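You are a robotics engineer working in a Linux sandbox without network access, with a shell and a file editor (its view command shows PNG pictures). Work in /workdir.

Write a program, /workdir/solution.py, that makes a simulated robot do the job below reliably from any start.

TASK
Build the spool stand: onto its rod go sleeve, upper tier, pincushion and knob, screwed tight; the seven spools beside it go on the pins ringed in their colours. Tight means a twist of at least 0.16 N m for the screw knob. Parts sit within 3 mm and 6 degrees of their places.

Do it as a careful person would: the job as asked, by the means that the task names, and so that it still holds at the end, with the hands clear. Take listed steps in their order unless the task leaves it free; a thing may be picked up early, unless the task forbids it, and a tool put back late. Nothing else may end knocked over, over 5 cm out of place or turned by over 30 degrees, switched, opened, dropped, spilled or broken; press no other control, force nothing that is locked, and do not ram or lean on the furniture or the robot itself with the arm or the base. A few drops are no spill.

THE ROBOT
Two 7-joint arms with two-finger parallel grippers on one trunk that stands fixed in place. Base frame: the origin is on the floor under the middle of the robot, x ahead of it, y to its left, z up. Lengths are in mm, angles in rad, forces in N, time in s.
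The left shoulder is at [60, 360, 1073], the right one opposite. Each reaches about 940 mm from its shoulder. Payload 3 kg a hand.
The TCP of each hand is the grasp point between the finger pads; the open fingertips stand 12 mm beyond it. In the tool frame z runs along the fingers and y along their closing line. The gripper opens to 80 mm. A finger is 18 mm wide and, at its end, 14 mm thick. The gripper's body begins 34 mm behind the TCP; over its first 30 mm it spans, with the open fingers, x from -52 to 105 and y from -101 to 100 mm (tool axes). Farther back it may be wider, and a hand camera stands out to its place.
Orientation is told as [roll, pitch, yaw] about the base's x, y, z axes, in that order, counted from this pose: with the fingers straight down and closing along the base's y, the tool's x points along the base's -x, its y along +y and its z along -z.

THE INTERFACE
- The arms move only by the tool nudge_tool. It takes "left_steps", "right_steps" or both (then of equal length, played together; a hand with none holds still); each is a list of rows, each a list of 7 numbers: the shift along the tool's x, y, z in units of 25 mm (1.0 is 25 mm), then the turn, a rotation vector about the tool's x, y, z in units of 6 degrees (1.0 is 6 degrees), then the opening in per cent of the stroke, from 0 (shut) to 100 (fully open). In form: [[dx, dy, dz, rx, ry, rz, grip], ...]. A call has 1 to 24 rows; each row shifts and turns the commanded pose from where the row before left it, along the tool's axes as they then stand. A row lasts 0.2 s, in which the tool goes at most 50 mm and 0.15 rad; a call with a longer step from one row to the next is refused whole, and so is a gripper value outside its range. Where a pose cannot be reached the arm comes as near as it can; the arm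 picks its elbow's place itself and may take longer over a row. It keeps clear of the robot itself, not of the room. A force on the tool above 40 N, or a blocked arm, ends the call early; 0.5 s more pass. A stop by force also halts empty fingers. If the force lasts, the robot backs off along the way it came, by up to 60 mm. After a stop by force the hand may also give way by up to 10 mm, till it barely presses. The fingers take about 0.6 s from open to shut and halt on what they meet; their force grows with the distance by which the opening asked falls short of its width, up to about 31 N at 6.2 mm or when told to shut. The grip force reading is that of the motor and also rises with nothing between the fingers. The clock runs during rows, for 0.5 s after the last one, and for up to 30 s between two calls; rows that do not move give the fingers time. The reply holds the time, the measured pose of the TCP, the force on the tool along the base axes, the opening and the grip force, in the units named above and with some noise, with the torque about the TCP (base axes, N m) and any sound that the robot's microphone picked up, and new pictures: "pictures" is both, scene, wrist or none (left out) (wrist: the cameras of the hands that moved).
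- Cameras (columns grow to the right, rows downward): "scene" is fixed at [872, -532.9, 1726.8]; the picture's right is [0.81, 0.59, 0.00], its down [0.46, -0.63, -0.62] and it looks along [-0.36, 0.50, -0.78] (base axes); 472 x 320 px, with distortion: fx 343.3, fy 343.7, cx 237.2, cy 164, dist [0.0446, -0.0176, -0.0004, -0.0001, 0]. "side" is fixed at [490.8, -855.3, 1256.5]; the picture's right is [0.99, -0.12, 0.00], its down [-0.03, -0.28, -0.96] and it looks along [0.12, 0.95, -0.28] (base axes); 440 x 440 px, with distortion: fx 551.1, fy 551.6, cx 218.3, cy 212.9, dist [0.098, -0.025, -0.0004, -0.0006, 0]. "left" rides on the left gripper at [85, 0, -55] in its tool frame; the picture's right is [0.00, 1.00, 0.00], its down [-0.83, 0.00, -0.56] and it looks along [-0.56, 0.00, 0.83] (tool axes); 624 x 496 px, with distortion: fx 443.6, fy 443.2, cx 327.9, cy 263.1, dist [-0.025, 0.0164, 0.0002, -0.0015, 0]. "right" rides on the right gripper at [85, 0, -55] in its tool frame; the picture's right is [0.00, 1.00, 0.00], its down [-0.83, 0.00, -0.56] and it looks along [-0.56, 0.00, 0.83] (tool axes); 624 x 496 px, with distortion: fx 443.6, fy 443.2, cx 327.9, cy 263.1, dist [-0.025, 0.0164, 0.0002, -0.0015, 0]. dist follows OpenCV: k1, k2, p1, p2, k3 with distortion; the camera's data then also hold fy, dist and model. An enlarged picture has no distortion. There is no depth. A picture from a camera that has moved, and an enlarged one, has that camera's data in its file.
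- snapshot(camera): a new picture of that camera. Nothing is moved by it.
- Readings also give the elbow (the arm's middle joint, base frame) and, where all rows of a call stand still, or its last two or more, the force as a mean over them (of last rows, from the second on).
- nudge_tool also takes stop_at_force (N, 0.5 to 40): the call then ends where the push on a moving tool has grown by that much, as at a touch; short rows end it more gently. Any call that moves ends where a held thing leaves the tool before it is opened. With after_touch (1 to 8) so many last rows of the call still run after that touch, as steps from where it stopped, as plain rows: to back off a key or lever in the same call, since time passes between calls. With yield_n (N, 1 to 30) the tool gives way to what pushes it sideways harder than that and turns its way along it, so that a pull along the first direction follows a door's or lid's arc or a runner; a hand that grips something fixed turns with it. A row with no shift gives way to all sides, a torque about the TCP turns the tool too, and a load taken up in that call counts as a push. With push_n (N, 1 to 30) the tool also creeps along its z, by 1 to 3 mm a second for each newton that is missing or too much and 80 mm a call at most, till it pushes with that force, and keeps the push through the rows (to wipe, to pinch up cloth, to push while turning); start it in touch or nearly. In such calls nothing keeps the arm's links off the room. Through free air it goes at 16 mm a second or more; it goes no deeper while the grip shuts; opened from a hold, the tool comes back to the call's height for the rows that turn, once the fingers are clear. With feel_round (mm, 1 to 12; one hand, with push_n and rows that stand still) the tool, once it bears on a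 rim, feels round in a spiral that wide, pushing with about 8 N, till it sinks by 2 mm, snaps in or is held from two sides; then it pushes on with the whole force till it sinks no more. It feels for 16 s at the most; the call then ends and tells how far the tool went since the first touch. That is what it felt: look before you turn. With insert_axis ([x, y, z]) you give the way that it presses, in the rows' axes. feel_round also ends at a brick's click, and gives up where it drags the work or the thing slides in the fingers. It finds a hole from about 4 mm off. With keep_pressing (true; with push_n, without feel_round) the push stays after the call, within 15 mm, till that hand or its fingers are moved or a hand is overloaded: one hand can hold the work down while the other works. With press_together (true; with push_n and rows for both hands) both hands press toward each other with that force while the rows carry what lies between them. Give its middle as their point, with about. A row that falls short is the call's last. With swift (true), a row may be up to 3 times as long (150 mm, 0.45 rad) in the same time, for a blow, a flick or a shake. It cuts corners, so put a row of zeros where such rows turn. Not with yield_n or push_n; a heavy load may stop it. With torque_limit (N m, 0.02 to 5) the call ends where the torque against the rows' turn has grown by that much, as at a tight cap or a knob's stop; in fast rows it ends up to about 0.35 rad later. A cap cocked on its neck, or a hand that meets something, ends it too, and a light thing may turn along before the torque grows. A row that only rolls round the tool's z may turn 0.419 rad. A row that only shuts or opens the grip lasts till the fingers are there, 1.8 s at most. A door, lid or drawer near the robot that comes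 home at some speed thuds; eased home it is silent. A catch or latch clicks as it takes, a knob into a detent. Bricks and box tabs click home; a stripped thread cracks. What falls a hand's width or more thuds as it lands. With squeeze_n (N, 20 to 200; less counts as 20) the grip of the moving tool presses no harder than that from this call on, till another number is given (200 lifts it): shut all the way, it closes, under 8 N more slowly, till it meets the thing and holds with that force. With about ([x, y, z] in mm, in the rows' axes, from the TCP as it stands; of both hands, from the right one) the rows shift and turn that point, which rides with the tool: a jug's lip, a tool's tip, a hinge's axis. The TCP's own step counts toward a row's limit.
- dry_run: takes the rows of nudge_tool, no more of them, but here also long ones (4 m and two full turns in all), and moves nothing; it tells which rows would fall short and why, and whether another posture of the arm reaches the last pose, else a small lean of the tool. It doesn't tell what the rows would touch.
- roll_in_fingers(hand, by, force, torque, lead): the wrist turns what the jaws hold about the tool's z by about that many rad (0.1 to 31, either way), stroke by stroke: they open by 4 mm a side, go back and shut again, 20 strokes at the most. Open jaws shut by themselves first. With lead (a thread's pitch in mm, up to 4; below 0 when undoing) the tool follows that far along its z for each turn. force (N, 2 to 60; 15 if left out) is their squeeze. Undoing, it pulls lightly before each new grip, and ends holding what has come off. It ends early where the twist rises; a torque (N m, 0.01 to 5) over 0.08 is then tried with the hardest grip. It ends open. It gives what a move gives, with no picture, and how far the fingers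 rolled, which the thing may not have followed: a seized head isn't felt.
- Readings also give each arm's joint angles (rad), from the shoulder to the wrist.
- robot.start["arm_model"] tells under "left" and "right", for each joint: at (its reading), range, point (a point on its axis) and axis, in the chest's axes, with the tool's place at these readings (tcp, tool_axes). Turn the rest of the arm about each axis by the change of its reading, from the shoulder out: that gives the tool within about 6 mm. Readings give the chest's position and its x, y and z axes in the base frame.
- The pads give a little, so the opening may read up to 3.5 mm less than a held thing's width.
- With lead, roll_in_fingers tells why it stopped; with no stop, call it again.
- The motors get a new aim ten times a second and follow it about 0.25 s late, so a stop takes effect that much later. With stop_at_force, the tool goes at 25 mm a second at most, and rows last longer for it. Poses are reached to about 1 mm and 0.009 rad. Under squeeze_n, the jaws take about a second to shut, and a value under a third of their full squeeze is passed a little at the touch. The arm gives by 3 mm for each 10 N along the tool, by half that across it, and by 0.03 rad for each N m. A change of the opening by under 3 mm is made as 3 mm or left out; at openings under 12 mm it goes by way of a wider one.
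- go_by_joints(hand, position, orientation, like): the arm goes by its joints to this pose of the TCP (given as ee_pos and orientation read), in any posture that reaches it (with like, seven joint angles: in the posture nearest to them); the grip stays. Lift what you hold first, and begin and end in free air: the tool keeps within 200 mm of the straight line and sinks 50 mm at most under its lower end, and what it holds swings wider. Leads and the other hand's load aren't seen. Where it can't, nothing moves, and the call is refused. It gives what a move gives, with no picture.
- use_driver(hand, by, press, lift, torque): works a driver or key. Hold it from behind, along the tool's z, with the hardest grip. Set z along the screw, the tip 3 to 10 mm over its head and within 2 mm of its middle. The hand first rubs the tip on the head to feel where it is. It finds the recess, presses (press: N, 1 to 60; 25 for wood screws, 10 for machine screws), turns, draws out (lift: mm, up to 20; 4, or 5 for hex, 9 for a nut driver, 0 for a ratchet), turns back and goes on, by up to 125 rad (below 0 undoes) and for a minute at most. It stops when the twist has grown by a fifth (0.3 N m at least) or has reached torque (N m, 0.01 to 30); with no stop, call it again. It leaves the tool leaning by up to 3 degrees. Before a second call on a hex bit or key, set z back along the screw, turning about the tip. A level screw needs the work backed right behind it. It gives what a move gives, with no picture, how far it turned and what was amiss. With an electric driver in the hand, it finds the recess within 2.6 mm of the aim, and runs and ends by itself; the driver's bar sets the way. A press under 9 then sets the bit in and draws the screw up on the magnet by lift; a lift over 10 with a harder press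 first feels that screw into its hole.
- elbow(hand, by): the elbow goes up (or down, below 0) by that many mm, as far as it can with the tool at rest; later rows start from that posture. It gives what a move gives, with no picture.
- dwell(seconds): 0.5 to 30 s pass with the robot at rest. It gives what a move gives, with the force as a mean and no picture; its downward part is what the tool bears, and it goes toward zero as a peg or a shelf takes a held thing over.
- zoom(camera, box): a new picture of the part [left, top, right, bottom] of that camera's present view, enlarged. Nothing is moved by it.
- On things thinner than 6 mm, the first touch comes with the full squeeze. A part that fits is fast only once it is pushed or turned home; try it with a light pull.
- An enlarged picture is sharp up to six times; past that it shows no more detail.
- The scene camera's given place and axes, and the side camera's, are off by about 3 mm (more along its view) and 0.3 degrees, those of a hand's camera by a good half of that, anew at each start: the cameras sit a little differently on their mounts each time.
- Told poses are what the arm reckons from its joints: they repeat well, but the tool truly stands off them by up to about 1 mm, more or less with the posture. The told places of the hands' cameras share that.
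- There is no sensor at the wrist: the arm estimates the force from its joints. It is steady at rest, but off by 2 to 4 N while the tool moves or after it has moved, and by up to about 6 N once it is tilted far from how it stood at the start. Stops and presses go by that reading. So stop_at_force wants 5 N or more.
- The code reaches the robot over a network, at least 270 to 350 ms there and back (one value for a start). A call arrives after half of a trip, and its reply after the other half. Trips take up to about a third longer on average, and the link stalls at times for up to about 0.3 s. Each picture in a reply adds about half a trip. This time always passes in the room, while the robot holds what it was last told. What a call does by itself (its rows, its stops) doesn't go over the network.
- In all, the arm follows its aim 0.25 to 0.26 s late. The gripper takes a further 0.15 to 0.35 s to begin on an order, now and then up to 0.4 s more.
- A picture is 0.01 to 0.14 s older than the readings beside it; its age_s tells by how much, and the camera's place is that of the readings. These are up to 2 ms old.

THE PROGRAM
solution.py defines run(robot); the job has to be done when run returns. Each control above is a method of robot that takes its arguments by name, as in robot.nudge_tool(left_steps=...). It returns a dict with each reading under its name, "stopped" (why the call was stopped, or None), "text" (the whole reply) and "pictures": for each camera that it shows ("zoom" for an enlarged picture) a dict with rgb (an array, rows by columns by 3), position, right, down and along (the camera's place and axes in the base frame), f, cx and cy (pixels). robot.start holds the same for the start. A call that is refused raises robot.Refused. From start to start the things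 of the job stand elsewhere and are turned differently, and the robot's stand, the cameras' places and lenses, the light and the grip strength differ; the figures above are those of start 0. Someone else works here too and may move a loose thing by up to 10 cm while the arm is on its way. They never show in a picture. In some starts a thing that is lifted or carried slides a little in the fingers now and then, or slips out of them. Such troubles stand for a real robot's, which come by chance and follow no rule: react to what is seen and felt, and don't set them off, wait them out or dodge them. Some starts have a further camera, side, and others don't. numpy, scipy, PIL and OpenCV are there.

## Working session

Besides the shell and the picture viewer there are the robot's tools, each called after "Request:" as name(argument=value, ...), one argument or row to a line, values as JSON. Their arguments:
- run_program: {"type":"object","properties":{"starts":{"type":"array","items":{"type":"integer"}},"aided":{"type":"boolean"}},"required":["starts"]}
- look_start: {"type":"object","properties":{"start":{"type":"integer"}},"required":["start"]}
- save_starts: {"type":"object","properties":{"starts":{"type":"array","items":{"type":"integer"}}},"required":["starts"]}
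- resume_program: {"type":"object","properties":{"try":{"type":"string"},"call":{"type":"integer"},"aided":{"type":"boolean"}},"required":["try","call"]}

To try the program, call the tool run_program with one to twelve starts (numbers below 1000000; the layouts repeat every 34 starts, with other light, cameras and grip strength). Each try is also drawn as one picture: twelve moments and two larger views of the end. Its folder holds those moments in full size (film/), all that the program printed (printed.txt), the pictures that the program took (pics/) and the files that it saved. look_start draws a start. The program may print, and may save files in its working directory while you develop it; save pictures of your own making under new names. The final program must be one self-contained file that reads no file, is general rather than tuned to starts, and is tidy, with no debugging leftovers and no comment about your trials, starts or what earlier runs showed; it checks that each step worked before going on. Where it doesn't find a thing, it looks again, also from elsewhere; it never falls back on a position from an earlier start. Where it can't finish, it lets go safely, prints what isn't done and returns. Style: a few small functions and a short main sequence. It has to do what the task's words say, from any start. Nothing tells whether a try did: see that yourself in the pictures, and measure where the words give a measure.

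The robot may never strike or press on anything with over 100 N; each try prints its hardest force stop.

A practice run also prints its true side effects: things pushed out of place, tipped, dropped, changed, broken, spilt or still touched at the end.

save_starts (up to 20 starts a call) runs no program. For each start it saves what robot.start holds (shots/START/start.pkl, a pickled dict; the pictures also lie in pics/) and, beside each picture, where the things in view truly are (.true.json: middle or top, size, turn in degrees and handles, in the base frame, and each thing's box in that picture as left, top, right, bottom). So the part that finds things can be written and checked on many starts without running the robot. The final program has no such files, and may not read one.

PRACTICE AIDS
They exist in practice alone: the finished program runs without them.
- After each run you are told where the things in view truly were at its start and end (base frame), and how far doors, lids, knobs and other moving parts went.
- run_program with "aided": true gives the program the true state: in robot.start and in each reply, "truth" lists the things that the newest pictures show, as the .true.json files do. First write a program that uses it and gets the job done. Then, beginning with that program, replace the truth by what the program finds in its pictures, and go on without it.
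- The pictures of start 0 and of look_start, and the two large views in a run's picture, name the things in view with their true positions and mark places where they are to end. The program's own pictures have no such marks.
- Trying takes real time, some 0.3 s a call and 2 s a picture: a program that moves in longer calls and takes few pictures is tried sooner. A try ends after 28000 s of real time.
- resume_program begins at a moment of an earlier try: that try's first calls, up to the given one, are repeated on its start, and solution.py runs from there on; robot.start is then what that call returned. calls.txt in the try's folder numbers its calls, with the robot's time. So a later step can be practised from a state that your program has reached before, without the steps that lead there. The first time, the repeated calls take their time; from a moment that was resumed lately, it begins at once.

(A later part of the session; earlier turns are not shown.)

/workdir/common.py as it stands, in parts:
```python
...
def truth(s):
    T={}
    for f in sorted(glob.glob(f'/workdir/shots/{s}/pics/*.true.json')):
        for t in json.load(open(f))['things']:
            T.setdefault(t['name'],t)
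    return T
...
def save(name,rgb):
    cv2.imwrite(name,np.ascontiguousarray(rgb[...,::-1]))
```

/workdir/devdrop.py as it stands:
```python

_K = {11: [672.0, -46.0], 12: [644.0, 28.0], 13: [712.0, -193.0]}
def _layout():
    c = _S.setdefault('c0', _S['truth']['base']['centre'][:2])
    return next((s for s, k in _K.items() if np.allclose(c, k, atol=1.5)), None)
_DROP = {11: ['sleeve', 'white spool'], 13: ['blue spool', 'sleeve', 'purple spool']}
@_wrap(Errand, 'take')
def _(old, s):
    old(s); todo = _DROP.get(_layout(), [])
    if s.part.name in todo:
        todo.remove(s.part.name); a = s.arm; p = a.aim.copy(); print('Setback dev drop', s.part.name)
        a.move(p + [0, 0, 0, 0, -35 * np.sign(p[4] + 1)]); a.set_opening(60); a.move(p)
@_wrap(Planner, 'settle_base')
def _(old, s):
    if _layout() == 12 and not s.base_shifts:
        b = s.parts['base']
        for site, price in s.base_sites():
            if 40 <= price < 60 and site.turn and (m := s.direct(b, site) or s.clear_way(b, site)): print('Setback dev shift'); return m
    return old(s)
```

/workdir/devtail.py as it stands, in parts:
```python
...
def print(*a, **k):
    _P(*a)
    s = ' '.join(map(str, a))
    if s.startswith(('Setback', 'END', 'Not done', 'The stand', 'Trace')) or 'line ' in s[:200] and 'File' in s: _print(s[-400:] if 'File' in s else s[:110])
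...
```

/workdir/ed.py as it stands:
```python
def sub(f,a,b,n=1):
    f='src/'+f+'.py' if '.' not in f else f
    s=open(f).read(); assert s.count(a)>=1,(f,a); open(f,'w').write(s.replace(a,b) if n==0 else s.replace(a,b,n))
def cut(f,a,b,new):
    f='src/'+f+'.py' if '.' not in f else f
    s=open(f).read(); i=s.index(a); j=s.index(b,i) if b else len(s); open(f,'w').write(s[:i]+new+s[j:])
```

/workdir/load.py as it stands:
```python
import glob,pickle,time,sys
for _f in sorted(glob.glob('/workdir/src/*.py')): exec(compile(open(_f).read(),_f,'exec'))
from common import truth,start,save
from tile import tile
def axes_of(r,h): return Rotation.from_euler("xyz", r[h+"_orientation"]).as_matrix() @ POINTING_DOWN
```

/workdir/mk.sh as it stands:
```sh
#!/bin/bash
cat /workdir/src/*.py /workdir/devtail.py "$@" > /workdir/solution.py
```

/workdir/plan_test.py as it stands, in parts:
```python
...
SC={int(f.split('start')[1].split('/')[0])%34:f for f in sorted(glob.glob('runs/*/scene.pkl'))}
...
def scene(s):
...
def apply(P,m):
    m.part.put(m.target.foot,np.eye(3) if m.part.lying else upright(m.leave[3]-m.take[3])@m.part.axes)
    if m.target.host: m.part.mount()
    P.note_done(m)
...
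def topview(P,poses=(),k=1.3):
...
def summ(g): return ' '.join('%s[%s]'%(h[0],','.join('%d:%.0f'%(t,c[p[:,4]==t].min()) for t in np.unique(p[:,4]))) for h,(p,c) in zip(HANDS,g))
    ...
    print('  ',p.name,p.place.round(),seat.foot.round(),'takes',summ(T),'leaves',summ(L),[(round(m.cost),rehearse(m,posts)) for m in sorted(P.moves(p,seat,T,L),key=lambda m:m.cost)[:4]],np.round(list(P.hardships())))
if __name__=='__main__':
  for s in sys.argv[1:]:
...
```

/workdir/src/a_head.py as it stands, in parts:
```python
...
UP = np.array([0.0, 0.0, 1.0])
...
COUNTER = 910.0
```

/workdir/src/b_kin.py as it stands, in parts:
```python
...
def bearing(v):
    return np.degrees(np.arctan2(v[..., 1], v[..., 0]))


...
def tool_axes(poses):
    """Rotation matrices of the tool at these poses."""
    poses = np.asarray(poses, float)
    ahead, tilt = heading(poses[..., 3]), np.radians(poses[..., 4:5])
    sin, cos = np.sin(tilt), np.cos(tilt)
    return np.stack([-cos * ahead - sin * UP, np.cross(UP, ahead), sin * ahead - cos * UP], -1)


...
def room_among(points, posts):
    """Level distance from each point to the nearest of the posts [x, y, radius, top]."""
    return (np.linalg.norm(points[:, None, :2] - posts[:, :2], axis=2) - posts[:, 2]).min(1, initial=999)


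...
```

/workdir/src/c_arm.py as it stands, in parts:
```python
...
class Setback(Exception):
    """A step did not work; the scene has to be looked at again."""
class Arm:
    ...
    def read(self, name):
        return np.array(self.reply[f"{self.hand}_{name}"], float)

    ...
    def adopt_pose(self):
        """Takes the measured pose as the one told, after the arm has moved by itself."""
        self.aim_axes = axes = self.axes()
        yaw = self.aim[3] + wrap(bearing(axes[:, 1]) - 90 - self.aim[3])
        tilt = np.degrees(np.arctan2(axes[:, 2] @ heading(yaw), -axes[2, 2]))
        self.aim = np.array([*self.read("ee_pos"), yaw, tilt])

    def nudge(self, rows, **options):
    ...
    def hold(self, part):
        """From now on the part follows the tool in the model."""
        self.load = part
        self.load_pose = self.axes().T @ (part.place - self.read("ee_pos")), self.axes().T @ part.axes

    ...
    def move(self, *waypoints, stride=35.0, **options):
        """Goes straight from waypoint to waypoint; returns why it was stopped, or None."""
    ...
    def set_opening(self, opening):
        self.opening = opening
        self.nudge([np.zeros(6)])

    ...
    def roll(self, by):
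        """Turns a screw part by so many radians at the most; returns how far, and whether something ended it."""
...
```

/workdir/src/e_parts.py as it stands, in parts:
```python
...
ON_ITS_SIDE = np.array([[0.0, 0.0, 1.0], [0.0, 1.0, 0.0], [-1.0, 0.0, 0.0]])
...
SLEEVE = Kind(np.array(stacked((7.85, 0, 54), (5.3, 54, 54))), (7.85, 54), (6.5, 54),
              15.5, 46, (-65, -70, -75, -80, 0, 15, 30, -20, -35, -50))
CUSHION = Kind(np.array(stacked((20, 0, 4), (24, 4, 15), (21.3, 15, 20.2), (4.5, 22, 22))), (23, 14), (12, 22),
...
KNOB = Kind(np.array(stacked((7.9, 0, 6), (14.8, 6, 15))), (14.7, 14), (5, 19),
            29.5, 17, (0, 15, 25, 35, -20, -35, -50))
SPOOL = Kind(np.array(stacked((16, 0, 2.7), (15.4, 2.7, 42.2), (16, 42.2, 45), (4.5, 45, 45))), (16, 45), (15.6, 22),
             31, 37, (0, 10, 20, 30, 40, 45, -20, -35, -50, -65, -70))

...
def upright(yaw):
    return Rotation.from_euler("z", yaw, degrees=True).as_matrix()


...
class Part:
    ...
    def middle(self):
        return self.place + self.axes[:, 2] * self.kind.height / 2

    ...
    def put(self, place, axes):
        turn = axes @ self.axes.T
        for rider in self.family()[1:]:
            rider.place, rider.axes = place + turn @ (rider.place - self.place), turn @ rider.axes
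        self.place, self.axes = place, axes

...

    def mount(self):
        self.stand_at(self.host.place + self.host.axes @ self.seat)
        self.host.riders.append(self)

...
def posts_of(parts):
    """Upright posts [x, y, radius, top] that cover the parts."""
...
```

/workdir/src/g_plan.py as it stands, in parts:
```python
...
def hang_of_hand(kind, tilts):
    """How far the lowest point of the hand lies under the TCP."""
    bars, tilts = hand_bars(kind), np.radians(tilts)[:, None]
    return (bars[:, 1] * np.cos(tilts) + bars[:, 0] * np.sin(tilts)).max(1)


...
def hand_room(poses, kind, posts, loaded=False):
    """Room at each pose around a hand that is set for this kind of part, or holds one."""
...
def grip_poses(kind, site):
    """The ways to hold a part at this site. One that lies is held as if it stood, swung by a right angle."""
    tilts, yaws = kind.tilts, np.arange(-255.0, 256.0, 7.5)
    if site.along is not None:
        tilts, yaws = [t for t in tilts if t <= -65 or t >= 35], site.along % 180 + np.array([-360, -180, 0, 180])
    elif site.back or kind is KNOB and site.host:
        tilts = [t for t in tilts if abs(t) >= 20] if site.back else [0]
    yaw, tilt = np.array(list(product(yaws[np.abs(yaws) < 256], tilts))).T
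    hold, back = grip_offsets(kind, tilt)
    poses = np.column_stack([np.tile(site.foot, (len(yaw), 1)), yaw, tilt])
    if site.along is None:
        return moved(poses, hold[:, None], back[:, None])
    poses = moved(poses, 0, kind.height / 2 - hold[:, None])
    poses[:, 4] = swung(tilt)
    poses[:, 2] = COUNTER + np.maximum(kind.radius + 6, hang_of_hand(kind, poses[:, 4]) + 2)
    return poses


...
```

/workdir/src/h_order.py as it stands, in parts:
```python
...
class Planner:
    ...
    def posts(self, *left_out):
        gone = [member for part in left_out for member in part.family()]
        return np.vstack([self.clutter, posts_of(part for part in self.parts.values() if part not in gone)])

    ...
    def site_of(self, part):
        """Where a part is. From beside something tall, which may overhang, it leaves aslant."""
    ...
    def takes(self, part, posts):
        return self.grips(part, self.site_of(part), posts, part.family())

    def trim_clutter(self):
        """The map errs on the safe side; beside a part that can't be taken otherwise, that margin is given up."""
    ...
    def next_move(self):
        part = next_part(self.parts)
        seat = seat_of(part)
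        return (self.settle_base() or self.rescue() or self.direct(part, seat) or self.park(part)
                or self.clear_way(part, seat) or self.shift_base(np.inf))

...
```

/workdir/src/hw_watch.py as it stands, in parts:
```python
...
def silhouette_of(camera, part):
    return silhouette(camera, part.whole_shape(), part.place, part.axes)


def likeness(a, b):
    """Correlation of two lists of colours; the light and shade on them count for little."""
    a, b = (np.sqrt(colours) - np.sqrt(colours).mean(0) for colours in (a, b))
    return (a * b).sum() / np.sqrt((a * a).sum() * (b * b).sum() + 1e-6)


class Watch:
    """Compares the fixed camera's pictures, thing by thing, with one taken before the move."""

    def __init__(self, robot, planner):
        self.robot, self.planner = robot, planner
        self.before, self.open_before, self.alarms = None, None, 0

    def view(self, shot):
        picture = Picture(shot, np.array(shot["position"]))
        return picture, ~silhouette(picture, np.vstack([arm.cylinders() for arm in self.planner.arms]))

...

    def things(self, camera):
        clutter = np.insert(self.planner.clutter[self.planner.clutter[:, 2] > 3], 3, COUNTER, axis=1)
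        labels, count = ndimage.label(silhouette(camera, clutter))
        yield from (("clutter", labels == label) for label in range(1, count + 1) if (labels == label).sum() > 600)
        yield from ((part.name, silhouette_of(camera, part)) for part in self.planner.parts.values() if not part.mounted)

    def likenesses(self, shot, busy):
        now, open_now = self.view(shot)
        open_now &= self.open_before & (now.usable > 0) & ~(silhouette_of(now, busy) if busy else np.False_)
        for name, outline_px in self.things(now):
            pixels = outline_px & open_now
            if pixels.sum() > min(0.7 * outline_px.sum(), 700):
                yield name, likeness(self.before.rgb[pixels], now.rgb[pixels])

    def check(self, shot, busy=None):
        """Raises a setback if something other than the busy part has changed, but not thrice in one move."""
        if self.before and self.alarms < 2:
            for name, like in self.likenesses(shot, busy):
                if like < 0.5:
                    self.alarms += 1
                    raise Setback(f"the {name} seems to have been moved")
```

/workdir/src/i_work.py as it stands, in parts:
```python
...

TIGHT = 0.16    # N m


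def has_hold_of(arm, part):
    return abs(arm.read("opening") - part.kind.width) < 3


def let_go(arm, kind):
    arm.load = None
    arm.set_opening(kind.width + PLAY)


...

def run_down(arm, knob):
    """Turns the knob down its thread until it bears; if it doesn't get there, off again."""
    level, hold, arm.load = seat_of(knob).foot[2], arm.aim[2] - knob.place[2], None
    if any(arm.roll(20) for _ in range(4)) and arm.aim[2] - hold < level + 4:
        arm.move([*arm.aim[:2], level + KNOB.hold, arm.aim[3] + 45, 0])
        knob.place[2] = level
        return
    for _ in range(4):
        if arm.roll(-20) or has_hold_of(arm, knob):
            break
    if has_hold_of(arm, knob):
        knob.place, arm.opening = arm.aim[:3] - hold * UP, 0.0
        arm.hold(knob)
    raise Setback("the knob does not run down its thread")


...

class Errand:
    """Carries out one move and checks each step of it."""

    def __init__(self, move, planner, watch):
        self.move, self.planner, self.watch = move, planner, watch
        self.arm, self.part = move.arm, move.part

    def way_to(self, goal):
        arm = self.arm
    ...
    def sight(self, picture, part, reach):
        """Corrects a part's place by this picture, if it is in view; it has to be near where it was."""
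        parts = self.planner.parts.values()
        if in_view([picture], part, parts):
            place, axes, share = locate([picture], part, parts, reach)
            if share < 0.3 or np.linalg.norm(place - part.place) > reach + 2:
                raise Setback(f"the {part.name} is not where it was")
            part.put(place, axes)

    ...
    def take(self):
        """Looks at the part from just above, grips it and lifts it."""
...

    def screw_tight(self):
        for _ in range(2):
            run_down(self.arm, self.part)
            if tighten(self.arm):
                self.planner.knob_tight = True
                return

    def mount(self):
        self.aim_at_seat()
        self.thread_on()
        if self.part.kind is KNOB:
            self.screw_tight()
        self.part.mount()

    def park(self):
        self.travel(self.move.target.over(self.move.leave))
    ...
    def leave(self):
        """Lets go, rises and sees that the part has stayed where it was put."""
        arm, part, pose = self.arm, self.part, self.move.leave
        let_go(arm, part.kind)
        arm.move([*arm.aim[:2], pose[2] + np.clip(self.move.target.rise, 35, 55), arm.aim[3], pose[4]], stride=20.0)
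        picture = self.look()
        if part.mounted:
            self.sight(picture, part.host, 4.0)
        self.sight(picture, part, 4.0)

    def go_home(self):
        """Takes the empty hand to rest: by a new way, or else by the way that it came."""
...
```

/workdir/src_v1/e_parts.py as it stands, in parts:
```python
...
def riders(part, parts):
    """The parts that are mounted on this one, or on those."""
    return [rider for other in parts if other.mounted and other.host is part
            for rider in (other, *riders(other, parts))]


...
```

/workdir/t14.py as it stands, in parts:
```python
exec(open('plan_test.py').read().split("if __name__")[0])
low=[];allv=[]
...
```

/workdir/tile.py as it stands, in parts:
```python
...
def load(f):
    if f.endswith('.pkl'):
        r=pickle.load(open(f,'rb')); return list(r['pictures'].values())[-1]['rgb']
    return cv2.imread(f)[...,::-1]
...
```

```bash
cd /workdir && python - <<'E'
from ed import *
cut('i_work','def run_down(arm, knob):','class Errand:','''def run_down(arm):
    """Turns the knob until it bears; True if that takes about the length of its thread."""
    total = 0.0
    for _ in range(6):
        rolled, stopped = arm.roll(20)
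        total += rolled
        if stopped and total > 0.7 * THREAD or total > 1.4 * THREAD:
            return stopped
    return False


def unscrew(arm, knob):
    """Turns the knob off its thread, to end with it in the fingers."""
    for _ in range(5):
        if arm.roll(-20)[1]:
            break
    if has_hold_of(arm, knob):
        knob.place, arm.opening = arm.aim[:3] - KNOB.hold * UP, 0.0
        arm.hold(knob)


def tighten(arm):
    """Twists the knob till it keeps resisting with double the twist asked; the push steadies the stand."""
    idle, resisted = max(arm.read("ft_torque")[2], 0.0), []
    arm.set_opening(0.0)
    arm.nudge([np.zeros(6)] * 6, push_n=9, keep_pressing=True)
    while len(resisted) < 7 or len(resisted) < 16 and not all(resisted[-2:]):
        stopped = arm.nudge([[0, 0, 0, 0, 0, 0.3]] * 2, push_n=9, keep_pressing=True, torque_limit=2 * TIGHT)
        resisted.append(bool(stopped) or arm.read("ft_torque")[2] - idle > 2 * TIGHT)
    let_go(arm, KNOB)
    arm.adopt_pose()
    return sum(resisted[-6:]) >= 2


''')
sub('i_work','TIGHT = 0.16    # N m\n','TIGHT = 0.16     # N m\nTHREAD = 37.0    # rad from where the knob starts on its thread to its seat\n')
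cut('i_work','    def screw_tight(self):','    def mount(self):','''    def screw_tight(self):
        arm, knob, pose = self.arm, self.part, self.move.leave
        arm.load = None
        if not run_down(arm):
            unscrew(arm, knob)
            raise Setback("the knob does not run down its thread")
        for attempt in range(3):
            if attempt:
                arm.roll(10)
            arm.move([*arm.aim[:2], pose[2], pose[3] + 30, 0])
            self.planner.knob_tight = tighten(arm)
            if self.planner.knob_tight:
                return

''')
sub('i_work','if share < 0.3 or np','if share < 0.33 or np')
sub('i_work','''        self.sight(picture, part, 4.0)

''','''        self.sight(picture, part, 4.0 if part.mounted else 10.0)

''')
cut('hw_watch','    def things(self, camera):','    def check(self','''    def likenesses(self, shot, busy):
        now, open_now = self.view(shot)
        open_now &= self.open_before & (now.usable > 0) & ~(silhouette_of(now, busy) if busy else np.False_)
        for part in self.planner.parts.values():
            outline_px = silhouette_of(now, part)
            pixels = outline_px & open_now
            if not part.mounted and pixels.sum() > min(0.7 * outline_px.sum(), 700):
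                yield part.name, likeness(self.before.rgb[pixels], now.rgb[pixels])

''')
sub('hw_watch','thing by thing','part by part')
sub('e_parts','(-65, -70, -75, -80, 0, 15, 30, -20, -35, -50))','(-65, -70, -75, -80, 0, 15, 30, 40, 45, -20, -35, -50, -60))')
sub('e_parts','(0, 10, 20, 30, 40, 45, -20, -35, -50, -65, -70))','(0, 10, 20, 30, 40, 45, -20, -35, -50, -60, -65, -70))')
sub('g_plan','[t for t in tilts if t <= -65 or t >= 35]','[t for t in tilts if abs(t) >= 35]')
sub('g_plan','''hang_of_hand(kind, poses[:, 4]) + 2)
    return poses
''','''hang_of_hand(kind, poses[:, 4]) + 2)
    return poses[poses[:, 2] < COUNTER + kind.radius + 10.5]
''')
E
cat dev.py; cat > t15.py <<'E'
# Monte Carlo: lying part near the way between its place and the stand
exec(open('plan_test.py').read().split("if __name__")[0])
rng=np.random.default_rng(int(sys.argv[1])); N=int(sys.argv[2]); ok=0
for it in range(N):
    s=int(rng.choice(sorted(SC))); P=scene(s); P.trim_clutter()
    name=rng.choice(sys.argv[3].split(',')).replace('_',' '); 
    good=True
    for i in range(24):
        m=P.next_move()
        if not m: good=False; break
        if m.part.name==name: break
        apply(P,m)
    if not good: print(s,'pre-fail'); continue
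    p=m.part
    for _ in range(200):
        u=rng.random()**2; mid=p.place*(1-u)+u*m.target.foot+[*rng.normal(0,35,2),0]; mid[2]=COUNTER+p.kind.radius
        axes=upright(rng.uniform(0,360))@ON_ITS_SIDE
        q=replace(p,place=mid-axes[:,2]*p.kind.height/2,axes=axes); ps=posts_of([q])
        if (room_among(ps,P.posts(p))-ps[:,2]).min()>0: break
    p.put(q.place,q.axes); P.trim_clutter(); line=[]; t=time.time()
    for i in range(8):
        m=P.next_move()
        if not m: break
        line.append('%s%s:%s%d>%d'%('' if m.target.host else '*',m.part.name[:4],m.arm.hand[0].upper(),m.take[4],m.leave[4])); apply(P,m)
        if not p.lying: break
    ok+=not p.lying
    print(s,name,mid[:2].round(),'along %.0f'%(bearing(axes[:,2])%180),'OK' if not p.lying else 'FAIL','%.0fs'%(time.time()-t),' '.join(line),flush=True)
    if p.lying: pickle.dump((s,[(q.name,q.place,q.axes,q.mounted) for q in P.parts.values()],P.clutter),open('v/mc_%s_%d.pkl'%(sys.argv[1],it),'wb'))
print(ok,'/',N)
E
export OMP_NUM_THREADS=1; (timeout 550 python t15.py 1 20 sleeve > o1.txt 2>&1 &); timeout 550 python t15.py 2 20 red_spool,green_spool,white_spool,purple_spool > o2.txt 2>&1; sleep 5; cat o1.txt o2.txt
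```

```text
exec(open('load.py').read())
KINDS={'spool stand base':BASE,'upper tier':TIER,'brass sleeve':SLEEVE,'pincushion':CUSHION,'screw knob':KNOB}
def kind_of(n): return KINDS.get(n) or (SPOOL if n.endswith('cotton spool') else None)
def true_parts(T):
    out=[]
    for n,t in T.items():
        k=kind_of(n)
        if k: out.append(Part(n,k,np.array([*t['centre'][:2],t['foot_top_z'][0]],float),upright(t['yaw']+(45 if k is BASE else 90 if k is TIER else 0))))
    return out
def survey(d):
    st,out=pickle.load(open(d+'/survey.pkl','rb')); s=int(d.split('start')[1])
    C={h:HandCamera() for h in HANDS}; ps=[]
    for h,r,p in out:
        P=C[h].picture(p,np.array(r[h+'_ee_pos']),axes_of(r,h),r[h+'_opening']); P.hand=h; ps.append(P)
    return ps,true_parts(truth(s%34))
def draw(P,pts,im=None,col=(0,255,0),k=2):
    if im is None: im=cv2.resize(P.rgb,None,fx=k,fy=k,interpolation=cv2.INTER_CUBIC).clip(0,255).astype(np.uint8)
    for u,v in P.pixels(pts): cv2.circle(im,(int(round(((u+.5)*k-.5)*4)),int(round(((v+.5)*k-.5)*4))),4,col,-1,cv2.LINE_AA,2)
    return im
def short(n): return {"spool stand base":"base","upper tier":"tier","brass sleeve":"sleeve","screw knob":"knob"}.get(n,n.replace("cotton ",""))
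def views(f):
    out=[]
    for lens,pos,us,tint in pickle.load(open(f,'rb')):
        P=Picture(lens,pos,tint); P.usable=us.astype(np.float32); out.append(P)
    return out
np.set_printoptions(suppress=True,linewidth=200)
10 sleeve [603.  58.] along 18 OK 3s *knob:L0>0 slee:L20>-70
11 sleeve [829.  -8.] along 119 FAIL 1s 
10 sleeve [598.  37.] along 101 OK 3s *slee:R-45>45
27 sleeve [ 643. -173.] along 169 OK 1s slee:R20>-70
9 sleeve [ 596. -432.] along 41 OK 1s slee:R20>-70
11 sleeve [831. -70.] along 33 FAIL 1s 
27 sleeve [ 642. -170.] along 103 OK 1s slee:R20>-70
5 sleeve [660. -96.] along 79 OK 51s *tier:R0>0 *slee:R25>-65
9 sleeve [ 627. -390.] along 110 OK 1s slee:R20>-70
28 sleeve [ 599. -215.] along 119 OK 1s slee:R20>-70
7 sleeve [ 798. -315.] along 48 OK 2s slee:R20>-70
1 sleeve [ 655. -336.] along 123 OK 1s slee:R15>-75
31 sleeve [ 647. -342.] along 92 OK 1s slee:R20>-70
12 sleeve [ 626. -139.] along 71 OK 2s slee:L15>-75
24 sleeve [578. -78.] along 164 OK 1s slee:R20>-70
2 sleeve [ 844. -125.] along 131 FAIL 25s *base:L0>0
6 sleeve [ 578. -291.] along 102 OK 2s slee:L20>-70
10 sleeve [596.  25.] along 170 OK 1s slee:R20>-70
29 sleeve [684. -37.] along 176 OK 20s *base:L0>0 slee:R20>-70
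24 sleeve [ 588. -110.] along 103 OK 2s slee:R20>-70
17 / 20
28 green spool [658.  35.] along 36 OK 3s *gree:L-45>45
27 white spool [840.  28.] along 57 FAIL 60s *base:R0>0 *knob:R0>0 *base:R0>0
7 white spool [729. 152.] along 152 OK 4s *purp:L0>0 whit:L-45>45
5 white spool [755.  92.] along 99 OK 4s *gree:L30>30 whit:L-45>45
31 green spool [757.  59.] along 39 OK 22s *oran:L0>0 *base:R20>20 *oran:R0>0 *purp:L0>0 gree:R20>-70
10 red spool [660. 289.] along 126 OK 3s *red :L-45>45
14 white spool [780. 114.] along 130 OK 11s *gree:L0>0 *oran:L0>0 *purp:L10>10 *whit:L-50>40
4 green spool [777. 200.] along 78 OK 3s *gree:L40>-50
5 red spool [631.   3.] along 120 OK 1s red :R20>-70
8 red spool [535. 110.] along 1 OK 1s red :R25>-65
10 purple spool [699. 150.] along 2 OK 9s *base:L0>0 purp:L20>-70
12 purple spool [722. 222.] along 15 OK 0s purp:L20>-70
24 green spool [672. 217.] along 173 OK 1s gree:R40>-50
8 green spool [688. 222.] along 132 OK 3s *gree:L40>-50
24 white spool [760. 230.] along 159 OK 5s *gree:L0>0 whit:L40>-50
```

```bash
cd /workdir && cat o2.txt | tail -6; ls v/mc_*; cat > t16.py <<'E'
exec(open('plan_test.py').read().split("if __name__")[0])
from PIL import Image
ims=[]
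for f in sys.argv[1:]:
    s,parts,cl=pickle.load(open(f,'rb')); P=scene(s); P.clutter=cl
    for n,p,a,m in parts:
        q=P.parts[n]; q.place,q.axes=p,a
        if m: q.host.riders.append(q)
    p=next(q for q in P.parts.values() if q.lying); site=P.site_of(p); posts=P.posts(p); poses=grip_poses(p.kind,site); poses=poses[(poses[:,3]>=-180)&(poses[:,3]<180)]
    print(f,s,p.name,p.middle.round(),summ(P.takes(p,posts)))
    room=hand_room(poses,p.kind,posts); own=hand_room(poses,p.kind,posts_of([p]))
    print('  ',' '.join('%d/%d:%.0f,%.0f,%s'%(q[3],q[4],r,o,'/'.join('%d'%np.linalg.norm(q[:3]-200*tool_axes(q)[:,2]-a.kin.shoulder) for a in P.arms)) for q,r,o in zip(poses,room,own)))
    im=topview(P,poses[[np.argmax(room)]],1.0); ims.append(im[120:560,200:750])
Image.fromarray(np.hstack(ims)).save('v/t16.png')
E
python t16.py v/mc_*.pkl
```

```text
8 red spool [535. 110.] along 1 OK 1s red :R25>-65
10 purple spool [699. 150.] along 2 OK 9s *base:L0>0 purp:L20>-70
12 purple spool [722. 222.] along 15 OK 0s purp:L20>-70
24 green spool [672. 217.] along 173 OK 1s gree:R40>-50
8 green spool [688. 222.] along 132 OK 3s *gree:L40>-50
24 white spool [760. 230.] along 159 OK 5s *gree:L0>0 whit:L40>-50
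v/mc_1_1.pkl
v/mc_1_15.pkl
v/mc_1_5.pkl
v/mc_2_1.pkl
v/mc_1_1.pkl 11 sleeve [829.  -8. 918.] l[] r[]
   -61/25:-12,3,771/845 -61/20:-12,3,784/844 -61/15:-11,4,797/844 -61/10:-10,3,808/844 -61/-50:10,3,997/875 -61/-45:10,3,987/871 -61/30:-11,3,759/845 118/25:-2,3,939/859 118/20:3,3,925/857 118/15:6,4,911/854 118/10:5,3,899/852 118/-50:-10,3,719/850 118/-45:-10,3,728/849 118/30:-8,3,951/862
v/mc_1_15.pkl 2 sleeve [ 844. -125.  918.] l[] r[]
   -48/25:-3,3,823/781 -48/20:-4,3,839/786 -48/15:-3,4,855/792 -48/10:-0,3,869/797 -48/-50:-25,3,1087/903 -48/-45:-19,3,1076/896 -48/30:-4,3,808/776 131/25:-11,3,1021/867 131/20:-3,3,1006/859 131/15:-2,4,990/851 131/10:-2,3,976/844 131/-50:-3,3,758/762 131/-45:-4,3,769/764 131/30:-14,3,1036/874
v/mc_1_5.pkl 11 sleeve [831. -70. 918.] l[] r[]
   -146/25:4,3,935/925 -146/20:4,3,927/910 -146/15:5,4,918/894 -146/10:6,3,911/879 -146/-50:-2,3,818/657 -146/-45:-1,3,821/668 -146/30:-3,3,944/940 33/25:8,3,841/724 33/20:15,3,847/739 33/15:15,4,854/756 33/10:15,3,860/770 33/-50:-10,3,974/992 33/-45:-11,3,967/980 33/30:4,3,835/708
v/mc_2_1.pkl 27 white spool [840.  28. 926.] l[] r[]
   -123/-50:-4,3,834/731 -123/-45:-6,3,834/739 -123/40:-10,3,885/997 -123/30:-11,3,876/972 -123/25:-10,3,872/959 -123/20:-10,3,868/946 56/-50:-9,3,893/1019 56/-45:-10,3,889/1010 56/40:-10,3,834/751 56/30:-10,3,836/775 56/25:-10,3,837/788 56/20:-10,3,838/801
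```

View /workdir/v/t16.png

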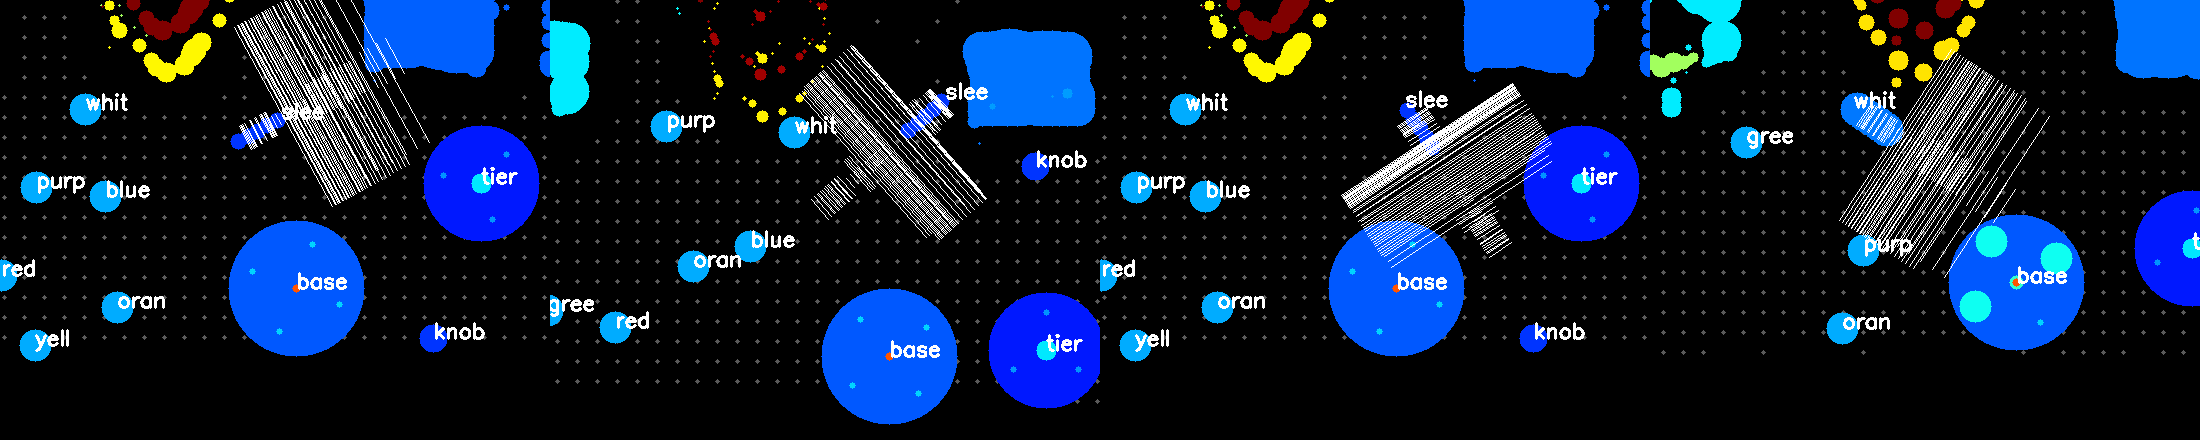

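```bash
cd /workdir && python - <<'E'
exec(open('dev.py').read())
for s in (13,16,24,7): print(s,truth(s)['spool stand base']['centre'])
E
```

```text
13 [712.0, -193.0, 996.0]
16 [750.0, -34.0, 996.0]
24 [764.0, 14.0, 996.0]
7 [663.0, 26.0, 996.0]
```

```bash
cd /workdir && sed -i 's/^_K = .*/_K = {11: [672.0, -46.0], 16: [750.0, -34.0], 13: [712.0, -193.0]}/; s/_layout() == 12/_layout() == 16/' devdrop.py && ./mk.sh devdrop.py && python -c "import ast;ast.parse(open('solution.py').read())" && pkill -f t15.py
```

```text
(no output)
```

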